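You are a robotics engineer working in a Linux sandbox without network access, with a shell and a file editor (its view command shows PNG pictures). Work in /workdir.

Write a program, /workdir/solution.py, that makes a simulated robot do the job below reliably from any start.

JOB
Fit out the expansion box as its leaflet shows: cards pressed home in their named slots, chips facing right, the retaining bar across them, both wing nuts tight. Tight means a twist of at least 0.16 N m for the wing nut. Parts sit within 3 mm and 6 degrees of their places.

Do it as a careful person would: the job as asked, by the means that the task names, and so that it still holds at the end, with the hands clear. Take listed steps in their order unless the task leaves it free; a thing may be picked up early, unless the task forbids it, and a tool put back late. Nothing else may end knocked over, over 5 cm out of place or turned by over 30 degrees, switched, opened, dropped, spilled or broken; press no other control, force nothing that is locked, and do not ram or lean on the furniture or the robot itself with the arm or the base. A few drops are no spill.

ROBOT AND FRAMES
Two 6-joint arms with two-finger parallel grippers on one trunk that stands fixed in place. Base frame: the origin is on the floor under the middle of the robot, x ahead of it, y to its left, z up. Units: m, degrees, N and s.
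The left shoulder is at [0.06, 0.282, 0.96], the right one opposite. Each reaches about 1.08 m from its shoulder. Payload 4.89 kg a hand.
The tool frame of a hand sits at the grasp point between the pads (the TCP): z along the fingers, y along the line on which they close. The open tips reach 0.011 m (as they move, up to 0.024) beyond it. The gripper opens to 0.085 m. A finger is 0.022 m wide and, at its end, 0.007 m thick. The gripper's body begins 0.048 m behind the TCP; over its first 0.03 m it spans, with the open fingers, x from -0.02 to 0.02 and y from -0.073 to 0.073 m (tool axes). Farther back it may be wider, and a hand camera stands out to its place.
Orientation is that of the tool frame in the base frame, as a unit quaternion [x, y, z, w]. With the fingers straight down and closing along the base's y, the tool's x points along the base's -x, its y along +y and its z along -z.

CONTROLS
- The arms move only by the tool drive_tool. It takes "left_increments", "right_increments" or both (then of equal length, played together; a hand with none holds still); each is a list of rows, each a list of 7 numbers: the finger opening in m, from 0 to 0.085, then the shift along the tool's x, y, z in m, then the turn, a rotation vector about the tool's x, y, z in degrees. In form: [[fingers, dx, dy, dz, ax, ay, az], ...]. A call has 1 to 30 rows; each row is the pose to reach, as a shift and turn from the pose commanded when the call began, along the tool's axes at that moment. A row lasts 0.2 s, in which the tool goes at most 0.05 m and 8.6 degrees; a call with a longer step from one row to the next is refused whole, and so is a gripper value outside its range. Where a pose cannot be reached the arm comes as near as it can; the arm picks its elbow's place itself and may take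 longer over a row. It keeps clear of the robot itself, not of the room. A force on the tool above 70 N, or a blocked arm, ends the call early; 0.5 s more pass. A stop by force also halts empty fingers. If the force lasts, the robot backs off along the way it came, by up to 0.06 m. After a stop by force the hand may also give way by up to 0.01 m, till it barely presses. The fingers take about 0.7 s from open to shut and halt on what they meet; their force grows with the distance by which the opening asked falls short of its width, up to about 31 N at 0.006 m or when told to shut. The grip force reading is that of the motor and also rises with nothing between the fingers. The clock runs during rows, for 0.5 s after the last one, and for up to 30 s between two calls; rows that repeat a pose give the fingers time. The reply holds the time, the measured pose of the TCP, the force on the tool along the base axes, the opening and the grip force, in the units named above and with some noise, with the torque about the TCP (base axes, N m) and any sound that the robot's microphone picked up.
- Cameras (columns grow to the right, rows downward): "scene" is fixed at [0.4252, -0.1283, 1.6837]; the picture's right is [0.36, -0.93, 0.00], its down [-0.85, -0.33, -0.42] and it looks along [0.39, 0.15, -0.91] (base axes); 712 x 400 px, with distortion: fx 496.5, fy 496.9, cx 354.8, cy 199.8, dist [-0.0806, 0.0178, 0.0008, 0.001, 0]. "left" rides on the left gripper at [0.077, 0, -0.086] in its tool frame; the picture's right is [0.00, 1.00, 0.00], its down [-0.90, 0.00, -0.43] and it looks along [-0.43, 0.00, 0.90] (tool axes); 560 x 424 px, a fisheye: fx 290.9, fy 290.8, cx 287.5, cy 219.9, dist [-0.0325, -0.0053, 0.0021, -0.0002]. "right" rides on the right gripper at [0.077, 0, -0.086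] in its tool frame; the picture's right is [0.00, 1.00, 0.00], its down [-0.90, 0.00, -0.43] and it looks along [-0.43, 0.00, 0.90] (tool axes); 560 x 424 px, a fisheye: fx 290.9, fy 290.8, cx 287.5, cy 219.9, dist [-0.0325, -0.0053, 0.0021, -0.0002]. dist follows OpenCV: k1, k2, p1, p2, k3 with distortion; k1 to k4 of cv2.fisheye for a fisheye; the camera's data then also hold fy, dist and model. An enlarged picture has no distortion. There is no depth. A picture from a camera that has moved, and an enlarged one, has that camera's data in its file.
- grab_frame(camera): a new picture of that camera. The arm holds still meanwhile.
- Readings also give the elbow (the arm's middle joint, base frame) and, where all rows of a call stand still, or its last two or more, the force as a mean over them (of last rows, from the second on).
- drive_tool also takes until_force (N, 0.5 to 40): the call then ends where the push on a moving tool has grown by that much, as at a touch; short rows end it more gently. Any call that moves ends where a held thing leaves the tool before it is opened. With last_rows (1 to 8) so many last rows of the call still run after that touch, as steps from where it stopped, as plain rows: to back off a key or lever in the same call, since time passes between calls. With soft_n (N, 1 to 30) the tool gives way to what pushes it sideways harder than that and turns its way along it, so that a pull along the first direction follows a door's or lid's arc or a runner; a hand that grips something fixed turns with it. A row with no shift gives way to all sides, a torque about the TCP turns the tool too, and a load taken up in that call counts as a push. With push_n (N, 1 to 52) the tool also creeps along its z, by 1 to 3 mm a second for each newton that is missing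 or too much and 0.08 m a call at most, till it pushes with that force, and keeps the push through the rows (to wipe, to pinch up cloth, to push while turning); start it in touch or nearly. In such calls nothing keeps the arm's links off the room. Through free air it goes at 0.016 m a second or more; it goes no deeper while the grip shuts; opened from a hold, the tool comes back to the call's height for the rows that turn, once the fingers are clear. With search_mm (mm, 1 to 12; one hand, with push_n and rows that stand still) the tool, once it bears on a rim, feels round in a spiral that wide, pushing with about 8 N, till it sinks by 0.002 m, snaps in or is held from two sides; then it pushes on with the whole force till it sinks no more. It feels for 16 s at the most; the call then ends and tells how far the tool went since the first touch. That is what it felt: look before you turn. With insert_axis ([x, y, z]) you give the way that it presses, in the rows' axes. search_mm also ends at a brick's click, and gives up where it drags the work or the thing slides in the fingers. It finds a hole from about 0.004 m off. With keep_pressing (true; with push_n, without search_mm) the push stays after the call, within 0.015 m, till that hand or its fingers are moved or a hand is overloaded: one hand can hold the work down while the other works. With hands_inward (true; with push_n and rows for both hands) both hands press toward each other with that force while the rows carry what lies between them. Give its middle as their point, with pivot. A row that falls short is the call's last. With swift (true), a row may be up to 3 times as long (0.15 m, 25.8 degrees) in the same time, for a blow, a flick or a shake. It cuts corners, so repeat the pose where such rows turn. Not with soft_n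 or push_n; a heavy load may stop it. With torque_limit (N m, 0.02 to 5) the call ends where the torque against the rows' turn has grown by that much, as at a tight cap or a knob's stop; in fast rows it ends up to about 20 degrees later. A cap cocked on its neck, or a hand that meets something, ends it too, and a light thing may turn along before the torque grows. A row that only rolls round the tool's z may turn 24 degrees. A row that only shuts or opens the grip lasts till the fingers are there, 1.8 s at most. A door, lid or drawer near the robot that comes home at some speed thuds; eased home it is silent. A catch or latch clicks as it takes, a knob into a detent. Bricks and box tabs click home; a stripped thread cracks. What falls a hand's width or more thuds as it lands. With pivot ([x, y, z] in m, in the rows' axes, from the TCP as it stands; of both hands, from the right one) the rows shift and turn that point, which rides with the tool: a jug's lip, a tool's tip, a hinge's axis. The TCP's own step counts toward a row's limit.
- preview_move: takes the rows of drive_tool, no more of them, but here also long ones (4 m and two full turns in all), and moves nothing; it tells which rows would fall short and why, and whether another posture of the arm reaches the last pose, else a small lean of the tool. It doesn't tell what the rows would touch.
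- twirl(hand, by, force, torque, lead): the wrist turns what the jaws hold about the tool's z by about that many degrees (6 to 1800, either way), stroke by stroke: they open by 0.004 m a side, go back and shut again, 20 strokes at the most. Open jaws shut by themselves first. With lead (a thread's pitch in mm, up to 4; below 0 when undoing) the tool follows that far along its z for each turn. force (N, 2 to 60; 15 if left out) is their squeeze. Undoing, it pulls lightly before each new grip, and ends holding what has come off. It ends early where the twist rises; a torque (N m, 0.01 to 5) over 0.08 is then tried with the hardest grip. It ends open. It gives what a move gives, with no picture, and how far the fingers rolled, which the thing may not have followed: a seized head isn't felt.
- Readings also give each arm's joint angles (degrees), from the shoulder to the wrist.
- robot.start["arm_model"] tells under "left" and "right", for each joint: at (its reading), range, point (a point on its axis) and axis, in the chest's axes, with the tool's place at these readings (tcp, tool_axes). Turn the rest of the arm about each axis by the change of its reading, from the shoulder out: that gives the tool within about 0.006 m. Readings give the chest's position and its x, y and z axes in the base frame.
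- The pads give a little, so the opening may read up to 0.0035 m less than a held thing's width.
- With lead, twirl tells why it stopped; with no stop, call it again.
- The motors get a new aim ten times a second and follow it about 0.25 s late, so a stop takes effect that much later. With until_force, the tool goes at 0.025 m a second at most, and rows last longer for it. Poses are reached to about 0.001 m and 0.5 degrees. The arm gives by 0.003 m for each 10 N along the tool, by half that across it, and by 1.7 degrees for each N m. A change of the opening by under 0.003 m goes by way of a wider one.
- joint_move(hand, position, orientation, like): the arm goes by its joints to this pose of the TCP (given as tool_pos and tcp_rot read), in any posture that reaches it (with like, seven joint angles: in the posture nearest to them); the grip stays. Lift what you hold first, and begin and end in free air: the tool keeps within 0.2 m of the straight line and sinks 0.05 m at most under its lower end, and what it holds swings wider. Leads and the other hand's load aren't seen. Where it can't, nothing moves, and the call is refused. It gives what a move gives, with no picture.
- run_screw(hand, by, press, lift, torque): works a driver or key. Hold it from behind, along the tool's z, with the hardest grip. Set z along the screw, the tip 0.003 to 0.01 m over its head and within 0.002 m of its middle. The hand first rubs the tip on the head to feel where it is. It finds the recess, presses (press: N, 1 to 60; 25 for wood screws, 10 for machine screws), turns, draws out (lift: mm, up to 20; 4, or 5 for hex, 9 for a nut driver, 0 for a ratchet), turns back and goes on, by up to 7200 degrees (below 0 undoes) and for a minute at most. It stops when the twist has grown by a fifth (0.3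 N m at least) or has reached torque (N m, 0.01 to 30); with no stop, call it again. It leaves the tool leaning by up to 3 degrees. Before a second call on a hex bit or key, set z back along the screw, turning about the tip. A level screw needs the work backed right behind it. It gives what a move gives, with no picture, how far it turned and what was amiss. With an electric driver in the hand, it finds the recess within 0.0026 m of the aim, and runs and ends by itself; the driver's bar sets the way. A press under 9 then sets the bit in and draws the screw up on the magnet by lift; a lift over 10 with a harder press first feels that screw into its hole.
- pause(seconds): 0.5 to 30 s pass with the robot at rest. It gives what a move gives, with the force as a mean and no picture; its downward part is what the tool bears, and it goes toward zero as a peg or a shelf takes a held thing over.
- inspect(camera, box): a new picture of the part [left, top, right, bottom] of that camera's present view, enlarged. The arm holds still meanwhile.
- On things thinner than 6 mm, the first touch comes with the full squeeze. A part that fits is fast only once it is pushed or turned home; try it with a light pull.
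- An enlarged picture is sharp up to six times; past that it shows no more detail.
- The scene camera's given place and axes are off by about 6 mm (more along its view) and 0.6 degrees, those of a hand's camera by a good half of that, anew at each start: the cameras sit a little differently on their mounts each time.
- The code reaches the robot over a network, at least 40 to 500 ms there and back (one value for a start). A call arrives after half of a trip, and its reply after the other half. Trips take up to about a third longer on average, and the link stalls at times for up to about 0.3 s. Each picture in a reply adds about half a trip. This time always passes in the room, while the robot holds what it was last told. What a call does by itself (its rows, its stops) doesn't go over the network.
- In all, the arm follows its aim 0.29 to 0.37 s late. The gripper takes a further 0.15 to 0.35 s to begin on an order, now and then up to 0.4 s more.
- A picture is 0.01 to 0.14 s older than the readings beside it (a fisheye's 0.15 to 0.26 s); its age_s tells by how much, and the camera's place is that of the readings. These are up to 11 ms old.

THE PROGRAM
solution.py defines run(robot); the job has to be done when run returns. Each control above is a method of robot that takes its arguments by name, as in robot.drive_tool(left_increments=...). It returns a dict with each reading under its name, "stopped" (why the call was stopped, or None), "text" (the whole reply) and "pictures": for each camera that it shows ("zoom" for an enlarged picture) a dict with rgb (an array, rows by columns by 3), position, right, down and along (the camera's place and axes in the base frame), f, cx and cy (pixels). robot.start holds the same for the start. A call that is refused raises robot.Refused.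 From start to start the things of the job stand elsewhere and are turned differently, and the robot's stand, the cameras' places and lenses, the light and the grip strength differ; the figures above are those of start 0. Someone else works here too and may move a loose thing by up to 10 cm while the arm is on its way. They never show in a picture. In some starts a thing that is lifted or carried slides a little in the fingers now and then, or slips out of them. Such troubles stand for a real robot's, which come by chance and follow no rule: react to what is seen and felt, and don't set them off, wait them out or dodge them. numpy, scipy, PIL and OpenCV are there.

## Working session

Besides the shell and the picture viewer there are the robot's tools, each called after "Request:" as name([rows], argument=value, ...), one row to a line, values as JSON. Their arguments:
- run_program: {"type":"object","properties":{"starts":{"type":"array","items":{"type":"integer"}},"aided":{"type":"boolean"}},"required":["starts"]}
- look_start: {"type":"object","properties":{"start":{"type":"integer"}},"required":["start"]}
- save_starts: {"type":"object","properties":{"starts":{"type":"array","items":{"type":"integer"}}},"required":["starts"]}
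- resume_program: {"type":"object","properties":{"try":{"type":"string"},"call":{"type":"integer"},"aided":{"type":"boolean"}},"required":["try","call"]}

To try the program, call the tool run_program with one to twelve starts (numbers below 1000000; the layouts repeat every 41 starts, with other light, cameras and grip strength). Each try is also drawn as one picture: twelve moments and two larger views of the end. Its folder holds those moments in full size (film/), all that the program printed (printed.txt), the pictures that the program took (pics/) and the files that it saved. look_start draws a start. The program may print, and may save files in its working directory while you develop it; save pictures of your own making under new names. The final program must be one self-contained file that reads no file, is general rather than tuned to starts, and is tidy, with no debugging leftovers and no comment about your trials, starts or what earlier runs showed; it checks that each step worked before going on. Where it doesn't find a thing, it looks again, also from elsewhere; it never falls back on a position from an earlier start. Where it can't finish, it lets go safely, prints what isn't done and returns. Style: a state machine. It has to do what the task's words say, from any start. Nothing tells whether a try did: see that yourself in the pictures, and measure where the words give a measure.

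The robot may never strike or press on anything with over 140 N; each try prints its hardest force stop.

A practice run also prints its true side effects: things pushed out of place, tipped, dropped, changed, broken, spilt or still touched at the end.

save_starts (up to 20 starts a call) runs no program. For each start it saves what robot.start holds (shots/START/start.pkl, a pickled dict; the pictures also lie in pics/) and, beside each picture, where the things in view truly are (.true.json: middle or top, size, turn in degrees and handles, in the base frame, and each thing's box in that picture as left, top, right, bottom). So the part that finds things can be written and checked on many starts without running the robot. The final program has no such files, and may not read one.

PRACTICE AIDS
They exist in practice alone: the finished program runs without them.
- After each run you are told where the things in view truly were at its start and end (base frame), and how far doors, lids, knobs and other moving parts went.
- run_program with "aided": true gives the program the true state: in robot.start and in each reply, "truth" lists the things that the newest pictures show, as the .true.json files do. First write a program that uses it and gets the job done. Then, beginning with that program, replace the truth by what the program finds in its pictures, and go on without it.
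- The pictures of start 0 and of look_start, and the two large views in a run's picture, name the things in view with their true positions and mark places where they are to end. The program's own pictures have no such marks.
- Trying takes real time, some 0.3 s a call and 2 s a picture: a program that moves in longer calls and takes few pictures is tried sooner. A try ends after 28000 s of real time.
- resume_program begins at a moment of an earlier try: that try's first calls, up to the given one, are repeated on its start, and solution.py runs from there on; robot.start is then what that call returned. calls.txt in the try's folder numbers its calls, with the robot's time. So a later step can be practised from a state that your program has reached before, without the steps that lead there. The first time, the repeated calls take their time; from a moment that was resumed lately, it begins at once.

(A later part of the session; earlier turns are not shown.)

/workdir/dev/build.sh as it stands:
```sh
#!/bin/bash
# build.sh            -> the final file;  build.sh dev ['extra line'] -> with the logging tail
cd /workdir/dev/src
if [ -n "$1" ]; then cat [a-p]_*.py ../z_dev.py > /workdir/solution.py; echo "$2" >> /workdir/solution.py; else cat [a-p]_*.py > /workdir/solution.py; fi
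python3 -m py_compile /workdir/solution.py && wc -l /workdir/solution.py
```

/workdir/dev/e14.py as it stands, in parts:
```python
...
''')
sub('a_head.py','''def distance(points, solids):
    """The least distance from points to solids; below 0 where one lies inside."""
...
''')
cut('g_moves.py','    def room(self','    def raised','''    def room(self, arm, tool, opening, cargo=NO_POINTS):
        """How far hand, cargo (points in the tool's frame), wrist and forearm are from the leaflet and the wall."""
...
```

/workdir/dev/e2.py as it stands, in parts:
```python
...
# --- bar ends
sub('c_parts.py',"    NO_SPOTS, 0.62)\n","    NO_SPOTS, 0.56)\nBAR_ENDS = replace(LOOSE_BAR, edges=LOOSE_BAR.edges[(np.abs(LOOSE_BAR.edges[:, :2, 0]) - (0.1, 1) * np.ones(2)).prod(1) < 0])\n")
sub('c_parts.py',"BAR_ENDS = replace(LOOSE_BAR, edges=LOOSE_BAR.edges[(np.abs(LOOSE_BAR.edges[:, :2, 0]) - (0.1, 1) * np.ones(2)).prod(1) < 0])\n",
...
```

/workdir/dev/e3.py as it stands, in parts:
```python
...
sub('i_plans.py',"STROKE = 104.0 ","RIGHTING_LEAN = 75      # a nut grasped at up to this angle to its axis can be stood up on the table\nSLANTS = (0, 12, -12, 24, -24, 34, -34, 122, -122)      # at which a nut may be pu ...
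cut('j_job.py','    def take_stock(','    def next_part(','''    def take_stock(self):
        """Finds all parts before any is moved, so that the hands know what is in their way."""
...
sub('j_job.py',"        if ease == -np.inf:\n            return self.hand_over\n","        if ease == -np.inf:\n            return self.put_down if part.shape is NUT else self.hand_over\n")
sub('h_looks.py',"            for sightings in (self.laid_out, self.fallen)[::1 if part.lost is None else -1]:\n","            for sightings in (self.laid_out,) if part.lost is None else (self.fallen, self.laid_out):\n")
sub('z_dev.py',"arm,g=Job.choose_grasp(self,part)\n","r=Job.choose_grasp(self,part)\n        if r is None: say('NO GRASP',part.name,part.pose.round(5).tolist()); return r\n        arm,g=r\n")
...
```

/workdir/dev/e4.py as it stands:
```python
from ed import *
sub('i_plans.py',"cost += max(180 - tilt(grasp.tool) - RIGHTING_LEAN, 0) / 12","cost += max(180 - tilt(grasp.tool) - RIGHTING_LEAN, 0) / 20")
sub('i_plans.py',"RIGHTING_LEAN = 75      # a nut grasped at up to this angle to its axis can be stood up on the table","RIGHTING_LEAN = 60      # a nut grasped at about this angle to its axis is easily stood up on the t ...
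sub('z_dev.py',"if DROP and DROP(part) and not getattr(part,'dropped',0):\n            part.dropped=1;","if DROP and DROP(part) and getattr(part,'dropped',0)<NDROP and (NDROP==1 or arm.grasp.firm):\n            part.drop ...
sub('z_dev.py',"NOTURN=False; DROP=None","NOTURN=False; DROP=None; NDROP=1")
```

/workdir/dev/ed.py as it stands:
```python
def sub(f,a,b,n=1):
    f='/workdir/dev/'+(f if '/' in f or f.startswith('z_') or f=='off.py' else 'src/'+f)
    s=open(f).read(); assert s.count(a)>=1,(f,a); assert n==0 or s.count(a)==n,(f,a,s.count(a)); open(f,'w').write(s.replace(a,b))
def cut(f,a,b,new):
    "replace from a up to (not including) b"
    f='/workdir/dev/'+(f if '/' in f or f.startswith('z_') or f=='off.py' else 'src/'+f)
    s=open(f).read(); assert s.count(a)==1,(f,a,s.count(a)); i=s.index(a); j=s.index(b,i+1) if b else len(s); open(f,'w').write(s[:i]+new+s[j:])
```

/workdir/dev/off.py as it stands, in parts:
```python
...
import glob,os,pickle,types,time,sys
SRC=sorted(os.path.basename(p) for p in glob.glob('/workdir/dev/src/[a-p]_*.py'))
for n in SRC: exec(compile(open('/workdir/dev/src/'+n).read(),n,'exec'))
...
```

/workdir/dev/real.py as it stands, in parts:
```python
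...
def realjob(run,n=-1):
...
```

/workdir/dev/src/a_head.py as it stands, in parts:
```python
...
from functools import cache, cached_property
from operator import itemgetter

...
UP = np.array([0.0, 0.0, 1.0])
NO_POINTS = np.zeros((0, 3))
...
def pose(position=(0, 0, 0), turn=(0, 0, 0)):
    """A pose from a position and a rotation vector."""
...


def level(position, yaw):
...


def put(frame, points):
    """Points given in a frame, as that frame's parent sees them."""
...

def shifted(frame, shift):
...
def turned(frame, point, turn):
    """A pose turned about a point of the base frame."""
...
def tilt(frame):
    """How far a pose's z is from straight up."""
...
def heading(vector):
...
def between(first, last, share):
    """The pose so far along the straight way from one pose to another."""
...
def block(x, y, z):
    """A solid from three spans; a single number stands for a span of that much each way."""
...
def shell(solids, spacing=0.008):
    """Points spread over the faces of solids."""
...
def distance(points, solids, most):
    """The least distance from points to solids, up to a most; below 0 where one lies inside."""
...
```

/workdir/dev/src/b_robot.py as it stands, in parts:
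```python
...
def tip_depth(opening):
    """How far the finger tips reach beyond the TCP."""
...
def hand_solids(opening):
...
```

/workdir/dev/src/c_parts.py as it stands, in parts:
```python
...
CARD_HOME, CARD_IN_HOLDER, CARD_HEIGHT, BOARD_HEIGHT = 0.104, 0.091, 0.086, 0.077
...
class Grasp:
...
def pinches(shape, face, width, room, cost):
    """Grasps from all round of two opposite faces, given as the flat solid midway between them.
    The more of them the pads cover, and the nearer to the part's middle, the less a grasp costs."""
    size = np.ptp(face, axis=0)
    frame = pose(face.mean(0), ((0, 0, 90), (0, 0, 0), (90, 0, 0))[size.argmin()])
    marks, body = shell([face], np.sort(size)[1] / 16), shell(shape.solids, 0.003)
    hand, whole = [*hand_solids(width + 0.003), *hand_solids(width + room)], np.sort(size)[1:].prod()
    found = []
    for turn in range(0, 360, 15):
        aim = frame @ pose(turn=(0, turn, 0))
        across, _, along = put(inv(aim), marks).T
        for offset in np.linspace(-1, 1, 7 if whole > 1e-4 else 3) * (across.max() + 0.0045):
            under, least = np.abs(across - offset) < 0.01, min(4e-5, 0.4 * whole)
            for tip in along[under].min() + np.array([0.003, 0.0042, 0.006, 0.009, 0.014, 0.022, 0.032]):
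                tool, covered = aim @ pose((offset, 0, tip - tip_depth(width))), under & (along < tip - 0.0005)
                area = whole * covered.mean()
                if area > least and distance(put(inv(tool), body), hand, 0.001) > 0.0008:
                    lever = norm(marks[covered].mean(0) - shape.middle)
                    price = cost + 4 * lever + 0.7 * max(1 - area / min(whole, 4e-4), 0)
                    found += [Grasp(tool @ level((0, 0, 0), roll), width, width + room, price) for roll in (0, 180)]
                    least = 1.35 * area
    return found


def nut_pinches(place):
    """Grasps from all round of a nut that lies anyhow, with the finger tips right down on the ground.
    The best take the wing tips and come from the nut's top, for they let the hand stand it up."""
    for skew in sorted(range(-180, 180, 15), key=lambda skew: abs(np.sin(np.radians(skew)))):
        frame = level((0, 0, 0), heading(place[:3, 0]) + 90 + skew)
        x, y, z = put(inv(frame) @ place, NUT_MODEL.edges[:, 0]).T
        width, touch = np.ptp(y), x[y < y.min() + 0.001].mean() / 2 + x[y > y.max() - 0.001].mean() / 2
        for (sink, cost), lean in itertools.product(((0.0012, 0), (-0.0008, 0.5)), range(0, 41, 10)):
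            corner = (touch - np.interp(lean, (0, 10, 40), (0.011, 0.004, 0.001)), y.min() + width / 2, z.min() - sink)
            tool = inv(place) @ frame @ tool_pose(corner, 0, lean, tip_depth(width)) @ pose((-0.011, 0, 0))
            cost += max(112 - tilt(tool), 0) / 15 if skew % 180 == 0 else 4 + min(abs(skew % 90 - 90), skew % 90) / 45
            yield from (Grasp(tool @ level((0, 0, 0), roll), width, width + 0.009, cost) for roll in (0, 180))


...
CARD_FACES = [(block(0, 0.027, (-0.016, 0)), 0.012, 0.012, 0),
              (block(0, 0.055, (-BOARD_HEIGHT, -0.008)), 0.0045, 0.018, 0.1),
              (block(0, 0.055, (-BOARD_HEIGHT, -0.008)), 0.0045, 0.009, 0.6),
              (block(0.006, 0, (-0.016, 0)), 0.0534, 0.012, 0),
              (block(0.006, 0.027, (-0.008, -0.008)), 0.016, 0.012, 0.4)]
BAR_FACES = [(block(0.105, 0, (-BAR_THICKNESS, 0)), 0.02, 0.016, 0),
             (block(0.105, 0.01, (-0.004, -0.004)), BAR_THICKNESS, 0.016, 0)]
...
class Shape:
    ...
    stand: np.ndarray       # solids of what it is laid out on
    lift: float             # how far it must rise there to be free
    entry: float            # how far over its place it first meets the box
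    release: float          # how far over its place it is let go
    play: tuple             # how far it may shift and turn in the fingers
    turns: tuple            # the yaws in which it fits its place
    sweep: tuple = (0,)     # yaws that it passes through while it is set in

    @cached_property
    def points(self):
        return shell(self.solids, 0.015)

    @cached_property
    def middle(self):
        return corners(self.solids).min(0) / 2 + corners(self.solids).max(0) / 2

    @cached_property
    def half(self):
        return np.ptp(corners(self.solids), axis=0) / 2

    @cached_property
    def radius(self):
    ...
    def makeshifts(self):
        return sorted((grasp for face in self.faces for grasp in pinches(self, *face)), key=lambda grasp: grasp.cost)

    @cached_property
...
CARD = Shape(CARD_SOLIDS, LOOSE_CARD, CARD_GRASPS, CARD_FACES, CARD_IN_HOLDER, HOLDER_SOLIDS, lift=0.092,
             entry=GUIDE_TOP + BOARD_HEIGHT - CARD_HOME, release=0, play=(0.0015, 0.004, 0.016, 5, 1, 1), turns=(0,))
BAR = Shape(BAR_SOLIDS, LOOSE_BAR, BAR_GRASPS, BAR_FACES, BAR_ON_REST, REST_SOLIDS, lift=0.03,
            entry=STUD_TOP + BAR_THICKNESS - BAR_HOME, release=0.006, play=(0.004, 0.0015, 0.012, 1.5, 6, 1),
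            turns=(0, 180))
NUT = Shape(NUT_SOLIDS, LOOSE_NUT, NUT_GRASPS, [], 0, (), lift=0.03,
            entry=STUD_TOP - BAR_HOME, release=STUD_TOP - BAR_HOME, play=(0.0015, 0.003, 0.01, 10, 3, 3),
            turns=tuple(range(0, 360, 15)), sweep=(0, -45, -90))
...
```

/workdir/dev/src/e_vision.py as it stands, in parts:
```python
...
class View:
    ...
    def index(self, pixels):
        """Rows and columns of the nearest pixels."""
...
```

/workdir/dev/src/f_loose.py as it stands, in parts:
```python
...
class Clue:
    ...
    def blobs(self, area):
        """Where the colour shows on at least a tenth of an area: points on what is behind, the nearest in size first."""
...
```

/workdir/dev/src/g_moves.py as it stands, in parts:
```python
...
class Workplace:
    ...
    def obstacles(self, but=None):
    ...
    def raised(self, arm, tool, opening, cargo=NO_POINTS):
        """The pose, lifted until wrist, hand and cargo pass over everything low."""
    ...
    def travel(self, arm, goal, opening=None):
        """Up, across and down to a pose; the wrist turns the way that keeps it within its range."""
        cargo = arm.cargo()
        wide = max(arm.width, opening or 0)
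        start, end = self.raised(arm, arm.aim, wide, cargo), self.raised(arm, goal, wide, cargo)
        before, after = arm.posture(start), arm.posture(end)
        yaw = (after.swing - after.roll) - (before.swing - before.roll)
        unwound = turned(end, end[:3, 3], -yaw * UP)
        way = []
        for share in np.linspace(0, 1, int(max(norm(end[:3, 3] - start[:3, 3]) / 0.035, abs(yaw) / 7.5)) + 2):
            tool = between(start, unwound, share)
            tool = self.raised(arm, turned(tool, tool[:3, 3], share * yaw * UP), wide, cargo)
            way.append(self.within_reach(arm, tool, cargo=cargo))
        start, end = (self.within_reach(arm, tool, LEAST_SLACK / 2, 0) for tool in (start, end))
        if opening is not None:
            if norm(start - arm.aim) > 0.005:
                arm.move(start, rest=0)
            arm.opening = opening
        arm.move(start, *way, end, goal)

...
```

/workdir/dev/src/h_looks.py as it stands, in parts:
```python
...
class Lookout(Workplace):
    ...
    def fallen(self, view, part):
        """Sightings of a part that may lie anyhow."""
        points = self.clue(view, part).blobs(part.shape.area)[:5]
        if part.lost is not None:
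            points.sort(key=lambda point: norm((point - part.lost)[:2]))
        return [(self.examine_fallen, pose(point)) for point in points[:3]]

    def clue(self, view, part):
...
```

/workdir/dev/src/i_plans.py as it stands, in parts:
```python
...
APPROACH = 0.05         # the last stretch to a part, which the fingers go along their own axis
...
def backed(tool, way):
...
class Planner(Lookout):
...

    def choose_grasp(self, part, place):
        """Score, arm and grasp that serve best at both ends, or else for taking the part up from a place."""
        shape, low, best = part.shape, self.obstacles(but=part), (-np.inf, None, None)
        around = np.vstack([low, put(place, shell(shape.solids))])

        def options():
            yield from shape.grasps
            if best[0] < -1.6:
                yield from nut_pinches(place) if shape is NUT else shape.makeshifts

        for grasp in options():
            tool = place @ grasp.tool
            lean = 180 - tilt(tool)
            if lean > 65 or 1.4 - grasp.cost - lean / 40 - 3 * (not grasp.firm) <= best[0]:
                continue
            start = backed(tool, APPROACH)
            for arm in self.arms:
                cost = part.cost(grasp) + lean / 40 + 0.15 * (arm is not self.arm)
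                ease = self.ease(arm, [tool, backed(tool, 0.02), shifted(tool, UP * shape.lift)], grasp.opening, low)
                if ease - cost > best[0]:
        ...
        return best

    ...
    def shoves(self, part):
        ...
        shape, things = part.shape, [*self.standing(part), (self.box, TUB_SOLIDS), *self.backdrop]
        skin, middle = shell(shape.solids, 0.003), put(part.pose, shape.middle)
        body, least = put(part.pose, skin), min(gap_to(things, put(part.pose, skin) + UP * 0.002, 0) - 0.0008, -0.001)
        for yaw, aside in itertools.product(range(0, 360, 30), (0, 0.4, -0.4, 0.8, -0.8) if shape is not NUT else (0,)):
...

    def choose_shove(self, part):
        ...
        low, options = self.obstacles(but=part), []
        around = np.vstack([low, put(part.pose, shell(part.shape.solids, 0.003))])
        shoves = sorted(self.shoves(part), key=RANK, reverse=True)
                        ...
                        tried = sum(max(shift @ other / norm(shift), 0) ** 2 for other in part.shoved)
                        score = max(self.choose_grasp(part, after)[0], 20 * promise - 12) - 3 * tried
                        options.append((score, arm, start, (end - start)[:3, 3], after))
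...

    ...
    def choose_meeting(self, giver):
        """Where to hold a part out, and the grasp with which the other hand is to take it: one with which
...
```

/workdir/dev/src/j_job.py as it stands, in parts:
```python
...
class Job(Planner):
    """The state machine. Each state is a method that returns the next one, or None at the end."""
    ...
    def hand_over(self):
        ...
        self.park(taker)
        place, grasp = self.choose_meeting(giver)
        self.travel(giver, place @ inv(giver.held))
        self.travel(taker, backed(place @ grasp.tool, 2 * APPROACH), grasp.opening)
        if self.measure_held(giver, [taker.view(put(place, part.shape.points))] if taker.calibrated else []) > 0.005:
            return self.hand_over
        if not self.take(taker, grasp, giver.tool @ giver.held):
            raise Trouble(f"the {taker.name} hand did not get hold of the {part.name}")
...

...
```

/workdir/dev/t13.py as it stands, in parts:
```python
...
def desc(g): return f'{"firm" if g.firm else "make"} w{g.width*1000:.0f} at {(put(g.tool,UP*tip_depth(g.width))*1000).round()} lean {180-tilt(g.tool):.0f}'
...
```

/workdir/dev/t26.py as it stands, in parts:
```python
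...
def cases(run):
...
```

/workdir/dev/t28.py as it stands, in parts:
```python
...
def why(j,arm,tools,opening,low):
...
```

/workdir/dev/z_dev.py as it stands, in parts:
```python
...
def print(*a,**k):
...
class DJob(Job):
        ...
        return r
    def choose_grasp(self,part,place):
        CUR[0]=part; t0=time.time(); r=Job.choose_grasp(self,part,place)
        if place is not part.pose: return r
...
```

```bash
cd /workdir/dev; rm -rf old/src_038; cp -r src old/src_038; cat > /tmp/e.py <<'E'
import sys; sys.path.insert(0,'/workdir/dev')
from ed import *
sub('g_moves.py','''        unwound = turned(end, end[:3, 3], -yaw * UP)
''','''        unwound = end @ level((0, 0, 0), yaw)
''')
sub('g_moves.py','''            tool = between(start, unwound, share)
            tool = self.raised(arm, turned(tool, tool[:3, 3], share * yaw * UP), wide, cargo)
''','''            tool = self.raised(arm, between(start, unwound, share) @ level((0, 0, 0), -share * yaw), wide, cargo)
''')
sub('j_job.py','''        place, grasp = self.choose_meeting(giver)
        self.travel(giver, place @ inv(giver.held))
        self.travel(taker, backed(place @ grasp.tool, 2 * APPROACH), grasp.opening)
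''','''        place, grasp = self.choose_meeting(giver)
        part.failed.append(grasp)
        self.travel(giver, place @ inv(giver.held))
        self.travel(taker, backed(place @ grasp.tool, 2 * APPROACH), grasp.opening)
        part.failed.pop()
''')
sub('c_parts.py','''def nut_pinches(place):''','''def askew(shape, grasp):
    """Grasps like this one with the hand tipped sideways, so that one finger reaches deeper."""
    for skew in (-14, -7, 7, 14):
        tip = np.array([0, -np.sign(skew) * grasp.width / 2, tip_depth(grasp.width)])
        tool = grasp.tool @ pose(tip, (skew, 0, 0)) @ pose(-tip)
        if distance(put(inv(tool), shape.skin), hand_solids(grasp.opening), 0.001) > 0.0008:
            yield replace(grasp, tool=tool, cost=grasp.cost + 0.7 + abs(skew) / 20)


def nut_pinches(place):''')
sub('c_parts.py','''    marks, body = shell([face], np.sort(size)[1] / 16), shell(shape.solids, 0.003)
''','''    marks = shell([face], np.sort(size)[1] / 16)
''')
sub('c_parts.py',"distance(put(inv(tool), body), hand, 0.001)","distance(put(inv(tool), shape.skin), hand, 0.001)")
sub('c_parts.py','''    @cached_property
    def middle(self):''','''    @cached_property
    def skin(self):
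        return shell(self.solids, 0.003)

    @cached_property
    def middle(self):''')
sub('c_parts.py','''        return sorted((grasp for face in self.faces for grasp in pinches(self, *face)), key=lambda grasp: grasp.cost)
''','''        square = [grasp for face in self.faces for grasp in pinches(self, *face)]
        return sorted(square + [other for grasp in square for other in askew(self, grasp)], key=attrgetter("cost"))
''')
sub('a_head.py','from operator import itemgetter','from operator import attrgetter, itemgetter')
sub('c_parts.py','''              (block(0.006, 0.027, (-0.008, -0.008)), 0.016, 0.012, 0.4)]
''','''              (block(0.006, 0, (-0.016, 0)), 0.0534, 0.006, 0.7),
              (block(0.006, 0.027, (-0.008, -0.008)), 0.016, 0.012, 0.4),
              (block(0.006, 0.027, (-0.008, -0.008)), 0.016, 0.006, 1.1),
              (block(0.0008, (0.027, 0.055), (-0.0425, -0.0425)), 0.069, 0.009, 0.9),
              (block(0.0008, (-0.055, -0.038), (-0.0425, -0.0425)), 0.069, 0.009, 0.9),
              (block(0.0008, (0.018, 0.027), (-0.0385, -0.0385)), BOARD_HEIGHT, 0.008, 1.1)]
''')
sub('i_plans.py','''        skin, middle = shell(shape.solids, 0.003), put(part.pose, shape.middle)
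''','''        skin, middle = shape.skin, put(part.pose, shape.middle)
''')
sub('i_plans.py',"put(part.pose, shell(part.shape.solids, 0.003))","put(part.pose, part.shape.skin)")
sub('h_looks.py','''        points = self.clue(view, part).blobs(part.shape.area)[:5]
        if part.lost is not None:
            points.sort(key=lambda point: norm((point - part.lost)[:2]))
        return [(self.examine_fallen, pose(point)) for point in points[:3]]
''','''        points = self.clue(view, part).blobs(part.shape.area)[:5]
        points.sort(key=lambda point: norm((point - part.lost)[:2]))
        beneath = np.minimum(part.lost, (np.inf, np.inf, self.table + part.shape.radius / 2))
        return [(self.examine_fallen, pose(point)) for point in [*points[:3], beneath]]
''')
sub('h_looks.py','''        """Sightings of a part that may lie anyhow."""''','''        """Sightings of a part that may lie anyhow, and last the spot beneath where it went missing."""''')
E
python3 /tmp/e.py; cat t26.py real.py | head -80; cat > t34.py <<'E'
from off import *
import collections
for s in (CARD,BAR):
    t0=time.time(); m=s.makeshifts; print(len(m),time.time()-t0,sorted(collections.Counter((round(g.width*1000),round((g.opening-g.width)*1000)) for g in m).items()), m[499].cost)
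E
python3 t34.py
```

```text
"NO GRASP cases of a run: what blocks"
from real import *
import re,collections
def cases(run):
    seen=[]
    for l in open(f'/workdir/runs/{run}/dev.txt'):
        m=re.search(r'NO GRASP ([a-z ]*) (\[\[.*)',l)
        if m:
            P=np.array(eval(m[2]))
            if all(norm(P[:3,3]-Q[:3,3])>.01 or n!=m[1] for n,Q in seen): seen.append((m[1],P))
    return seen
def desc(g): return f'{"firm" if g.firm else "mk"} w{g.width*1000:.0f} at {(put(g.tool,UP*tip_depth(g.width))*1000).round()} lean {180-tilt(g.tool):.0f}'
if __name__=='__main__':
  for run in sys.argv[1:]:
    for name,P in cases(run):
        j,L=realjob(run); k=[p.name for p in j.parts].index(name)
        for p in j.parts[:k]: p.seated=True
        p=j.parts[k]; p.pose=P; t0=time.time(); r=j.choose_grasp(p,p.pose)[1:]; r=r if r[1] else None; j.part=p
        print(run,name,'in box frame',(put(inv(j.box),put(P,p.shape.middle))*1000).round(),f'yaw {heading((inv(j.box)@P)[:3,0]):.0f} tilt {tilt(P):.0f}',r and (r[0].name,desc(r[1]),round(180-tilt(P@r[1].tool))),f'{time.time()-t0:.0f}s',flush=True)
from off import *
def realjob(run,n=-1):
    "a Job rebuilt from a log: box, fence; parts from the truth"
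    L,F=load(run); import lay
    j=Job(types.SimpleNamespace(start=lay.start(0))); e=L[n]; j.box=e['box']
    lv=[x for x in L if 'leaflet_views' in x['tag']][:3]; last={x['hand']:x for x in L}
    vs=[mk(dict(x,mount=last[x['hand']]['mount'])) for x in lv]; j.fence_off([vs[1],vs[0],vs[2]])
    for a in j.arms: a.calibrated=True
    T=lay.layout(int(run.split('start')[1])%41); j.T=T
    nuts=list(T['wing nut'])
    for p in j.parts:
        t=nuts.pop() if p.shape is NUT else T[p.name][0]
        p.pose=p.origin=tpose(t,p.shape)
        if len(p.shape.stand): j.stands.append((p.pose,p.shape.stand))
    return j,L
13090 25.42114758491516 [((4, 9), 4042), ((4, 18), 4870), ((12, 12), 2972), ((16, 6), 120), ((16, 12), 120), ((53, 6), 106), ((53, 12), 162), ((69, 9), 420), ((77, 8), 278)] 0.5090638471461983
7336 5.747291088104248 [((8, 16), 4480), ((20, 16), 2856)] 0.573007174300871
```

```bash
cd /workdir/dev; sed -i 's/j.choose_grasp(p,p.pose)\[1:\]; r=r if r\[1\] else None/j.choose_grasp(p,p.pose)[1:]; r=r if r[1] else None/' t26.py; R=$(cd ../runs; grep -l "NO GRASP" 03[78]_*/dev.txt | cut -d/ -f1); echo $R; set -- $R; n=$#; h=$((n/2)); (timeout 560 python3 t26.py ${@:1:$h} > o1.txt 2>&1 &  timeout 560 python3 t26.py ${@:$((h+1))} > o2.txt 2>&1; wait); cat o1.txt o2.txt | cut -c1-200
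```

```text
037_start13 037_start17 037_start2 037_start3 037_start4 037_start9 038_start12 038_start21 038_start3 038_start9
037_start13 sound card in box frame [33.  5. 31.] yaw -149 tilt 90 None 22s
037_start17 video card in box frame [61. 51. 67.] yaw -90 tilt 120 ('right', 'mk w69 at [ -2. -45. -42.] lean 90', 31) 5s
037_start2 video card in box frame [156.  27.  28.] yaw 177 tilt 60 ('right', 'mk w16 at [ 2. -0. -8.] lean 83', 25) 6s
037_start3 memory card in box frame [305. 128.  15.] yaw -80 tilt 97 ('right', 'mk w53 at [8. 0. 8.] lean 105', 8) 0s
037_start3 video card in box frame [173. -15.  22.] yaw 11 tilt 111 ('right', 'mk w4 at [  0.  37. -61.] lean 147', 59) 3s
037_start3 sound card in box frame [175.  70.  21.] yaw -80 tilt 95 ('left', 'mk w4 at [  0. -24. -67.] lean 105', 57) 2s
037_start3 printer card in box frame [165. -37.  19.] yaw 35 tilt 100 None 3s
037_start4 video card in box frame [ 1. -4. 44.] yaw -91 tilt 91 ('left', 'mk w77 at [ 12.  29. -37.] lean 104', 17) 15s
037_start9 disk card in box frame [ 54. 105.   4.] yaw -86 tilt 85 None 20s
038_start12 disk card in box frame [51.  3. 41.] yaw -86 tilt 96 ('right', 'mk w69 at [  1. -46. -42.] lean 90', 7) 5s
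038_start21 video card in box frame [-1.  5. 48.] yaw 89 tilt 94 ('left', 'mk w69 at [  1. -46. -42.] lean 90', 8) 1s
038_start21 video card in box frame [-13.   2.  47.] yaw 92 tilt 97 None 5s
038_start3 memory card in box frame [ 86. 115.  41.] yaw 98 tilt 151 None 10s
038_start9 video card in box frame [50.  3. 41.] yaw -87 tilt 96 None 13s
```

```bash
cd /workdir/dev; (timeout 560 python3 t28.py 037_start13 038_start21 037_start9 > o1.txt 2>&1 &  timeout 560 python3 t28.py 038_start9 038_start3 > o2.txt 2>&1; wait); cat o1.txt o2.txt | sed "s/'//g" | cut -c1-900; python3 - <<'E'
import sys; sys.argv=['x']
from t26 import *
for run in ('037_start13','038_start21','038_start9','038_start12'):
    j,L=realjob(run)
    for n,P in cases(run):
        Q=inv(j.box)@P; print(run,n,(put(Q,CARD.middle)*1000).round(),'x',Q[:3,0].round(2),'y',Q[:3,1].round(2),'z',Q[:3,2].round(2),'box',j.box[:2,3].round(2),round(heading(j.box[:3,0])))
E
```

```text
037_start13 sound card [0.4574 0.4497 0.7703]
   [((16, low0), 84), ((16, roll), 36), ((53, folded), 4), ((53, locked), 4), ((53, low0), 96), ((53, table0), 4), ((69, locked), 54), ((69, low0), 19), ((69, roll), 28), ((69, room0), 17), ((77, folded), 6), ((77, locked), 4), ((77, low0), 25), ((77, roll), 49), ((77, room0), 24)]
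038_start21 video card [ 0.7295 -0.012   0.7843]
   [((4, low0), 11), ((4, reach), 918), ((4, room0), 73), ((4, table0), 4), ((12, low0), 30), ((12, reach), 240), ((12, room0), 30), ((16, low0), 60), ((16, roll), 60), ((53, low0), 96), ((69, low0), 37), ((69, reach), 66), ((69, roll), 9), ((69, room0), 7), ((69, start-ok), 1), ((77, low0), 41), ((77, roll), 18), ((77, table0), 1)]
038_start21 video card [ 0.7158 -0.0056  0.7811]
   [((4, low0), 31), ((4, reach), 844), ((4, room0), 191), ((4, table0), 4), ((12, low0), 50), ((12, reach), 154), ((12, room0), 76), ((16, low0), 120), ((53, low0), 96), ((69, low0), 60), ((69, reach), 26), ((69, room0), 34), ((77, low0), 59), ((77, table0), 1)]
037_start9 disk card [ 0.9256 -0.1321  0.7471]
   [((16, reach), 80), ((16, room0), 40), ((53, reach), 54), ((53, roll), 27), ((53, room0), 15), ((53, table0), 12), ((69, reach), 9), ((69, room0), 6), ((69, table0), 103), ((77, reach), 14), ((77, room0), 13), ((77, table0), 81)]
038_start9 video card [ 0.7992 -0.1891  0.7763]
   [((4, linktable), 8), ((4, low0), 1264), ((4, table0), 14), ((12, linktable), 112), ((12, low0), 330), ((12, table0), 8), ((16, low0), 32), ((16, reach), 88), ((53, low0), 26), ((53, reach), 70), ((69, linktable), 1), ((69, low0), 95), ((69, reach), 30), ((69, roll), 12), ((77, low0), 16), ((77, reach), 44)]
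038_start3 memory card [ 0.8917 -0.1145  0.7434]
   [((4, reach), 3486), ((4, room0), 164), ((4, table0), 66), ((12, reach), 72), ((12, room0), 2), ((12, table0), 38), ((16, table0), 40), ((53, roll), 19), ((53, table0), 37), ((69, room0), 8), ((69, table0), 31), ((77, table0), 20)]
037_start13 sound card [33.  5. 31.] x [-0. -0. -1.] y [-0.97  0.23  0.  ] z [ 0.23  0.97 -0.  ] box [0.46 0.51] -139
038_start21 video card [-1.  5. 48.] x [ 0.    0.39 -0.92] y [ 0.17 -0.91 -0.38] z [-0.99 -0.15 -0.07] box [ 0.74 -0.05] -73
038_start21 video card [-13.   2.  47.] x [-0.02  0.38 -0.92] y [ 0.37 -0.85 -0.36] z [-0.93 -0.35 -0.13] box [ 0.74 -0.05] -73
038_start9 video card [50.  3. 41.] x [ 0.02 -0.44 -0.9 ] y [-0.29  0.86 -0.43] z [ 0.96  0.27 -0.1 ] box [ 0.77 -0.1 ] -81
038_start12 disk card [51.  3. 41.] x [ 0.03 -0.44 -0.9 ] y [-0.28  0.86 -0.43] z [ 0.96  0.26 -0.1 ] box [ 0.87 -0.09] -101
```

```bash
cd /workdir/dev; cat > /tmp/e.py <<'E'
import sys; sys.path.insert(0,'/workdir/dev')
from ed import *
cut('c_parts.py','def askew(shape, grasp):','def nut_pinches','''def askew(shape, grasp):
    """Grasps like this one with the hand tipped sideways, so that one finger reaches deeper."""
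    for skew in (-27, -18, -9, 9, 18, 27) if grasp.width > 0.015 else (-12, 12):
        tip = np.array([0, -np.sign(skew) * grasp.width / 2, tip_depth(grasp.width)])
        tool = grasp.tool @ pose(tip, (skew, 0, 0)) @ pose(-tip)
        x, y, z = put(inv(tool), shape.skin).T
        y = y[(np.abs(x) < 0.011) & (z < tip[2]) & (np.abs(y) < grasp.opening / 2)]
        if len(y):
            tool, narrower = tool @ pose((0, y.min() / 2 + y.max() / 2, 0)), max(grasp.width - np.ptp(y), 0)
            other = Grasp(tool, grasp.width - narrower, grasp.opening - narrower, grasp.cost + 0.5 + abs(skew) / 25)
            if narrower < 0.12 * grasp.width + 0.003 \\
                    and distance(put(inv(tool), shape.skin), hand_solids(other.opening), 0.001) > 0.0008:
                yield other


''')
sub('i_plans.py','def choose_grasp(self, part, place):','def choose_grasp(self, part, place, dearest=np.inf):')
sub('i_plans.py','''            if lean > 65 or 1.4''','''            if lean > 65 or grasp.cost > dearest or 1.4''')
sub('i_plans.py','self.choose_grasp(part, after)[0]','self.choose_grasp(part, after, 4.5 if part.shape is NUT else 1.2)[0]')
sub('z_dev.py','def choose_grasp(self,part,place):','def choose_grasp(self,part,place,*a):')
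sub('z_dev.py','r=Job.choose_grasp(self,part,place)','r=Job.choose_grasp(self,part,place,*a)')
E
python3 /tmp/e.py; python3 t34.py; (timeout 500 python3 t26.py 037_start13 038_start21 037_start4 037_start17 > o1.txt 2>&1 &  timeout 500 python3 t26.py 038_start9 038_start12 038_start3 037_start2 > o2.txt 2>&1; wait); cat o1.txt o2.txt | cut -c1-200
```

```text
9328 15.187478303909302 [((2, 9), 172), ((2, 18), 172), ((3, 9), 372), ((3, 18), 372), ((4, 9), 2290), ((4, 18), 2482), ((12, 12), 2076), ((16, 6), 160), ((16, 12), 160), ((53, 6), 162), ((53, 12), 170), ((62, 9), 4), ((64, 9), 4), ((65, 9), 16), ((66, 9), 12), ((67, 9), 12), ((68, 9), 32), ((69, 9), 334), ((72, 8), 16), ((74, 8), 4), ((75, 8), 12), ((76, 8), 20), ((77, 8), 274)] 0.5090638471461983
6644 5.9639952182769775 [((8, 16), 2924), ((20, 16), 3720)] 0.573007174300871
037_start13 sound card in box frame [33.  5. 31.] yaw -149 tilt 90 None 21s
038_start21 video card in box frame [-1.  5. 48.] yaw 89 tilt 94 ('left', 'mk w69 at [  1. -46. -42.] lean 90', 8) 1s
038_start21 video card in box frame [-13.   2.  47.] yaw 92 tilt 97 None 5s
037_start4 video card in box frame [ 1. -4. 44.] yaw -91 tilt 91 ('left', 'mk w76 at [ 14.  28. -33.] lean 108', 20) 11s
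037_start17 video card in box frame [61. 51. 67.] yaw -90 tilt 120 ('right', 'mk w69 at [ -2. -45. -42.] lean 90', 31) 5s
038_start9 video card in box frame [50.  3. 41.] yaw -87 tilt 96 None 29s
038_start12 disk card in box frame [51.  3. 41.] yaw -86 tilt 96 ('right', 'mk w69 at [  1. -46. -42.] lean 90', 7) 4s
038_start3 memory card in box frame [ 86. 115.  41.] yaw 98 tilt 151 None 6s
037_start2 video card in box frame [156.  27.  28.] yaw 177 tilt 60 ('right', 'mk w16 at [ 1. -0. -8.] lean 81', 23) 7s
```

```bash
cd /workdir/dev; cat > t35.py <<'E'
import sys; sys.argv=['x']
from t28 import *
for run,n in (('038_start9',0),('038_start21',1)):
    name,P=cases(run)[n]; j,L=realjob(run); k=[p.name for p in j.parts].index(name)
    for p in j.parts[:k]: p.seated=True
    p=j.parts[k]; p.pose=P; low=j.obstacles(but=p); rows=[]
    for g in CARD.makeshifts:
        t=P@g.tool
        if g.width<.015 or 180-tilt(t)>45: continue
        loc=put(inv(t),low); d=np.array([distance(loc[i:i+1],hand_solids(g.opening),.01) for i in np.where(norm(loc,axis=1)<.13)[0]]) if 0 else None
        c=distance(loc,hand_solids(g.opening),.01)
        rows.append((c,g,t))
    rows.sort(key=lambda r:-r[0])
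    print(run,len(rows))
    for c,g,t in rows[:16:2]:
        loc=put(inv(t),low); idx=np.where(norm(loc,axis=1)<.13)[0]; d=[distance(loc[i:i+1],hand_solids(g.opening),.01) for i in idx]; w=idx[np.argmin(d)]
        print(f'{c*1000:.1f}',desc(g),f'cost {g.cost:.2f} world lean {180-tilt(t):.0f}','hit',(put(inv(j.box),low[w])*1000).round(),'in tool',(loc[w]*1000).round(),[why(j,a,[t],g.opening,NO_POINTS) for a in j.arms])
E
python3 t35.py
```

```text
038_start9 396
2.0 mk w16 at [-3.  0. -8.] lean 90 cost 1.85 world lean 26 hit [112.  15.  54.] in tool [-13.  26.  11.] ['reach', 'room0']
2.0 mk w16 at [-2.  0. -8.] lean 90 cost 1.80 world lean 26 hit [112.  15.  54.] in tool [ 13. -26.  10.] ['reach', 'ok']
0.4 mk w69 at [  1. -46. -42.] lean 90 cost 1.41 world lean 8 hit [115. -30.  62.] in tool [-6. 51.  9.] ['reach', 'ok']
-0.5 mk w16 at [-3.  0. -8.] lean 90 cost 1.15 world lean 26 hit [112.  15.  46.] in tool [-9. 27. 18.] ['reach', 'room0']
-0.6 mk w16 at [-2.  0. -8.] lean 90 cost 1.10 world lean 26 hit [112.  15.  46.] in tool [  9. -27.  17.] ['reach', 'ok']
-0.7 mk w16 at [-3. 10. -8.] lean 90 cost 1.16 world lean 26 hit [99. 63. 62.] in tool [ 18.  26. -17.] ['reach', 'room0']
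-0.8 mk w16 at [-3. 10. -8.] lean 90 cost 1.86 world lean 26 hit [99. 63. 62.] in tool [ 18.  26. -17.] ['reach', 'room0']
-0.9 mk w69 at [ -0. -47. -42.] lean 90 cost 1.52 world lean 21 hit [112. -37.  62.] in tool [-11.  46.   8.] ['ok', 'ok']
038_start21 396
-1.6 mk w69 at [  9. -50. -42.] lean 90 cost 1.43 world lean 39 hit [-73.  31.  65.] in tool [-10. -42.   7.] ['room0', 'reach']
-1.8 mk w69 at [ 13. -49. -41.] lean 99 cost 2.38 world lean 23 hit [-77.  51.  66.] in tool [-9. 41. -1.] ['ok', 'reach']
-2.3 mk w69 at [ 10. -53. -42.] lean 90 cost 1.52 world lean 25 hit [-73.  31.  65.] in tool [ 9. 42.  6.] ['ok', 'reach']
-2.6 mk w69 at [ 11. -46. -41.] lean 99 cost 2.29 world lean 38 hit [-77.  51.  66.] in tool [  5. -42.  -4.] ['reach', 'reach']
-3.1 mk w69 at [  1. -45. -42.] lean 90 cost 1.42 world lean 39 hit [-73.  31.  65.] in tool [ -0. -42.   7.] ['room0', 'reach']
-3.1 mk w69 at [  3. -41. -42.] lean 90 cost 1.17 world lean 39 hit [-73.  31.  65.] in tool [ -0. -42.   2.] ['room0', 'reach']
-3.4 mk w69 at [  2. -45. -42.] lean 90 cost 1.34 world lean 25 hit [-73.  24.  73.] in tool [ -8. -44.   2.] ['ok', 'reach']
-3.4 mk w69 at [ -0. -47. -42.] lean 90 cost 1.52 world lean 25 hit [-73.  24.  73.] in tool [ 8. 44.  5.] ['ok', 'reach']
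```

```bash
cd /workdir/dev; sed -i 's/if g.width<.015 or/if not .03<g.width<.06 or/; s/rows\[:16:2\]/rows[:10:2]/' t35.py; python3 t35.py
```

```text
038_start9 106
-5.9 mk w53 at [13. -2.  3.] lean 75 cost 1.54 world lean 40 hit [115.  -7.  62.] in tool [ -4. -38.  -1.] ['reach', 'reach']
-6.7 mk w53 at [11. -3.  4.] lean 90 cost 1.91 world lean 44 hit [101.   3.  79.] in tool [  3. -39. -12.] ['reach', 'reach']
-6.7 mk w53 at [13. -2.  3.] lean 75 cost 2.24 world lean 40 hit [91. 63. 39.] in tool [  0. -36. -23.] ['reach', 'reach']
-7.0 mk w53 at [13.  2.  3.] lean 75 cost 1.54 world lean 26 hit [109.  -5.  95.] in tool [-12.  40. -41.] ['reach', 'ok']
-7.1 mk w53 at [11. -3.  4.] lean 90 cost 2.61 world lean 44 hit [ 98.   6. 103.] in tool [  7. -53. -31.] ['reach', 'reach']
038_start21 106
-6.1 mk w53 at [-2.  0. -8.] lean 90 cost 1.31 world lean 23 hit [-31. -56.  66.] in tool [  1.  36. -17.] ['ok', 'ok']
-6.1 mk w53 at [ -2.   0. -12.] lean 90 cost 1.33 world lean 23 hit [-31. -56.  66.] in tool [ -3.  36. -17.] ['ok', 'ok']
-6.1 mk w53 at [-3.  0. -8.] lean 90 cost 1.39 world lean 23 hit [-31. -56.  66.] in tool [  1.  36. -15.] ['ok', 'ok']
-6.5 mk w53 at [-3.  0. -8.] lean 90 cost 0.69 world lean 23 hit [-31. -60.  66.] in tool [ -1.  39. -17.] ['ok', 'ok']
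-6.5 mk w53 at [-2.  0. -8.] lean 90 cost 0.61 world lean 23 hit [-66.   4. 104.] in tool [ -6. -42. -28.] ['ok', 'ok']
```

```bash
cd /workdir/dev; cat > /tmp/e.py <<'E'
import sys; sys.path.insert(0,'/workdir/dev')
from ed import *
sub('c_parts.py','''BOARD_HEIGHT, 0.008, 1.1)]
''','''BOARD_HEIGHT, 0.008, 1.1),
              (block(0.0008, (-0.01, -0.01), (-CARD_HEIGHT, -BOARD_HEIGHT)), 0.056, 0.009, 0.9)]
''')
E
python3 /tmp/e.py; cat >> t35.py <<'E'
    around=np.vstack([low,put(P,shell(p.shape.solids))])
    for g in CARD.makeshifts:
        t=P@g.tool
        if g.width<.015 or 180-tilt(t)>65: continue
        for arm in j.arms:
            r=why(j,arm,[t,backed(t,.02),shifted(t,UP*p.shape.lift)],g.opening,low)
            if r=='ok': s=backed(t,APPROACH); r='start-'+why(j,arm,[s,shifted(s,UP*.03)],g.opening,around)
            if r[-1] in '12k' or 'start' in r: print('  ',arm.name,desc(g),round(180-tilt(t)),r)
E
sed -i 's/rows\[:10:2\]/rows[:0]/' t35.py; python3 t35.py | head -40
```

```text
038_start9 160
038_start21 160
   left mk w56 at [  2. -10. -90.] lean 90 23 start-ok
   right mk w56 at [  2. -10. -90.] lean 90 23 start-ok
   left mk w56 at [  2. -10. -90.] lean 90 23 start-ok
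   right mk w56 at [  2. -10. -90.] lean 90 23 start-ok
   left mk w56 at [ -2. -10. -90.] lean 60 43 start-ok
   right mk w56 at [ -2. -10. -90.] lean 60 43 start-ok
   left mk w56 at [ -0. -10. -91.] lean 75 31 start-ok
   right mk w56 at [ -0. -10. -91.] lean 75 31 start-ok
   left mk w56 at [ -0. -10. -91.] lean 75 31 start-ok
   right mk w56 at [ -0. -10. -91.] lean 75 31 start-ok
   left mk w56 at [  3. -10. -90.] lean 105 22 start-ok
   right mk w56 at [  3. -10. -90.] lean 105 22 start-ok
   left mk w56 at [  3. -10. -90.] lean 105 22 start-ok
   right mk w56 at [  3. -10. -90.] lean 105 22 start-ok
```

```bash
cd /workdir/dev; sed -i 's/rows\[:0\]/rows[:12:2]/; s/not .03<g.width<.06/not (.03<g.width<.06 and g.tool[2,3]<-.05)/; s/,(.038_start21.,1))/,)/' t35.py; python3 t35.py | head -20; python3 - <<'E'
from off import *
gs=pinches(CARD,*CARD_FACES[-1]); print(len(gs))
for g in gs[::2]:
    if abs(g.tool[2,2])<.1: print((put(g.tool,UP*tip_depth(g.width))*1000).round(1),g.tool[:3,2].round(1),[(round(o.width*1000,1),round(o.cost,2)) for o in askew(CARD,g)])
E
```

```text
038_start9 54
0.0 mk w56 at [  4.  -9. -92.] lean 75 cost 2.23 world lean 26 hit [ 31. -55.  66.] in tool [-12. -45.   9.] ['reach', 'ok']
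-0.6 mk w56 at [  7.  -9. -90.] lean 90 cost 2.20 world lean 17 hit [ 31. -55.  66.] in tool [-11. -45.  10.] ['reach', 'ok']
-1.6 mk w56 at [  8.  -9. -89.] lean 105 cost 2.23 world lean 18 hit [ 12. -60.  62.] in tool [ 10. -42.  12.] ['ok', 'ok']
-1.7 mk w54 at [  8.  -7. -93.] lean 76 cost 2.59 world lean 21 hit [ 12. -60.  62.] in tool [  6. -43.   9.] ['reach', 'ok']
-2.4 mk w54 at [ 12.  -7. -88.] lean 104 cost 2.59 world lean 11 hit [ 20. -60.  54.] in tool [  3. -43.  10.] ['ok', 'ok']
-2.6 mk w51 at [ 15.  -3. -87.] lean 103 cost 2.95 world lean 8 hit [ 31. -51.  44.] in tool [ -9. -38.  11.] ['ok', 'ok']
112
[  2.2 -10.  -90.5] [1. 0. 0.] [(np.float64(50.6), np.float64(2.92)), (np.float64(53.8), np.float64(2.56)), (np.float64(55.6), np.float64(2.2)), (np.float64(55.6), np.float64(2.2)), (np.float64(53.8), np.float64(2.56))]
[ -2.2 -10.  -90.5] [-1.  0. -0.] [(np.float64(50.6), np.float64(2.92)), (np.float64(53.8), np.float64(2.56)), (np.float64(55.6), np.float64(2.2)), (np.float64(55.6), np.float64(2.2)), (np.float64(53.8), np.float64(2.56))]
```

```bash
cd /workdir/dev; ./build.sh dev "NOTURN=True; GALLERY=True; TRIES=12; NDROP=2; CAP=1300; DROP=lambda p: True; SKIP=['retaining bar','left wing nut','right wing nut']"
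```

```text
2337 /workdir/solution.py
```

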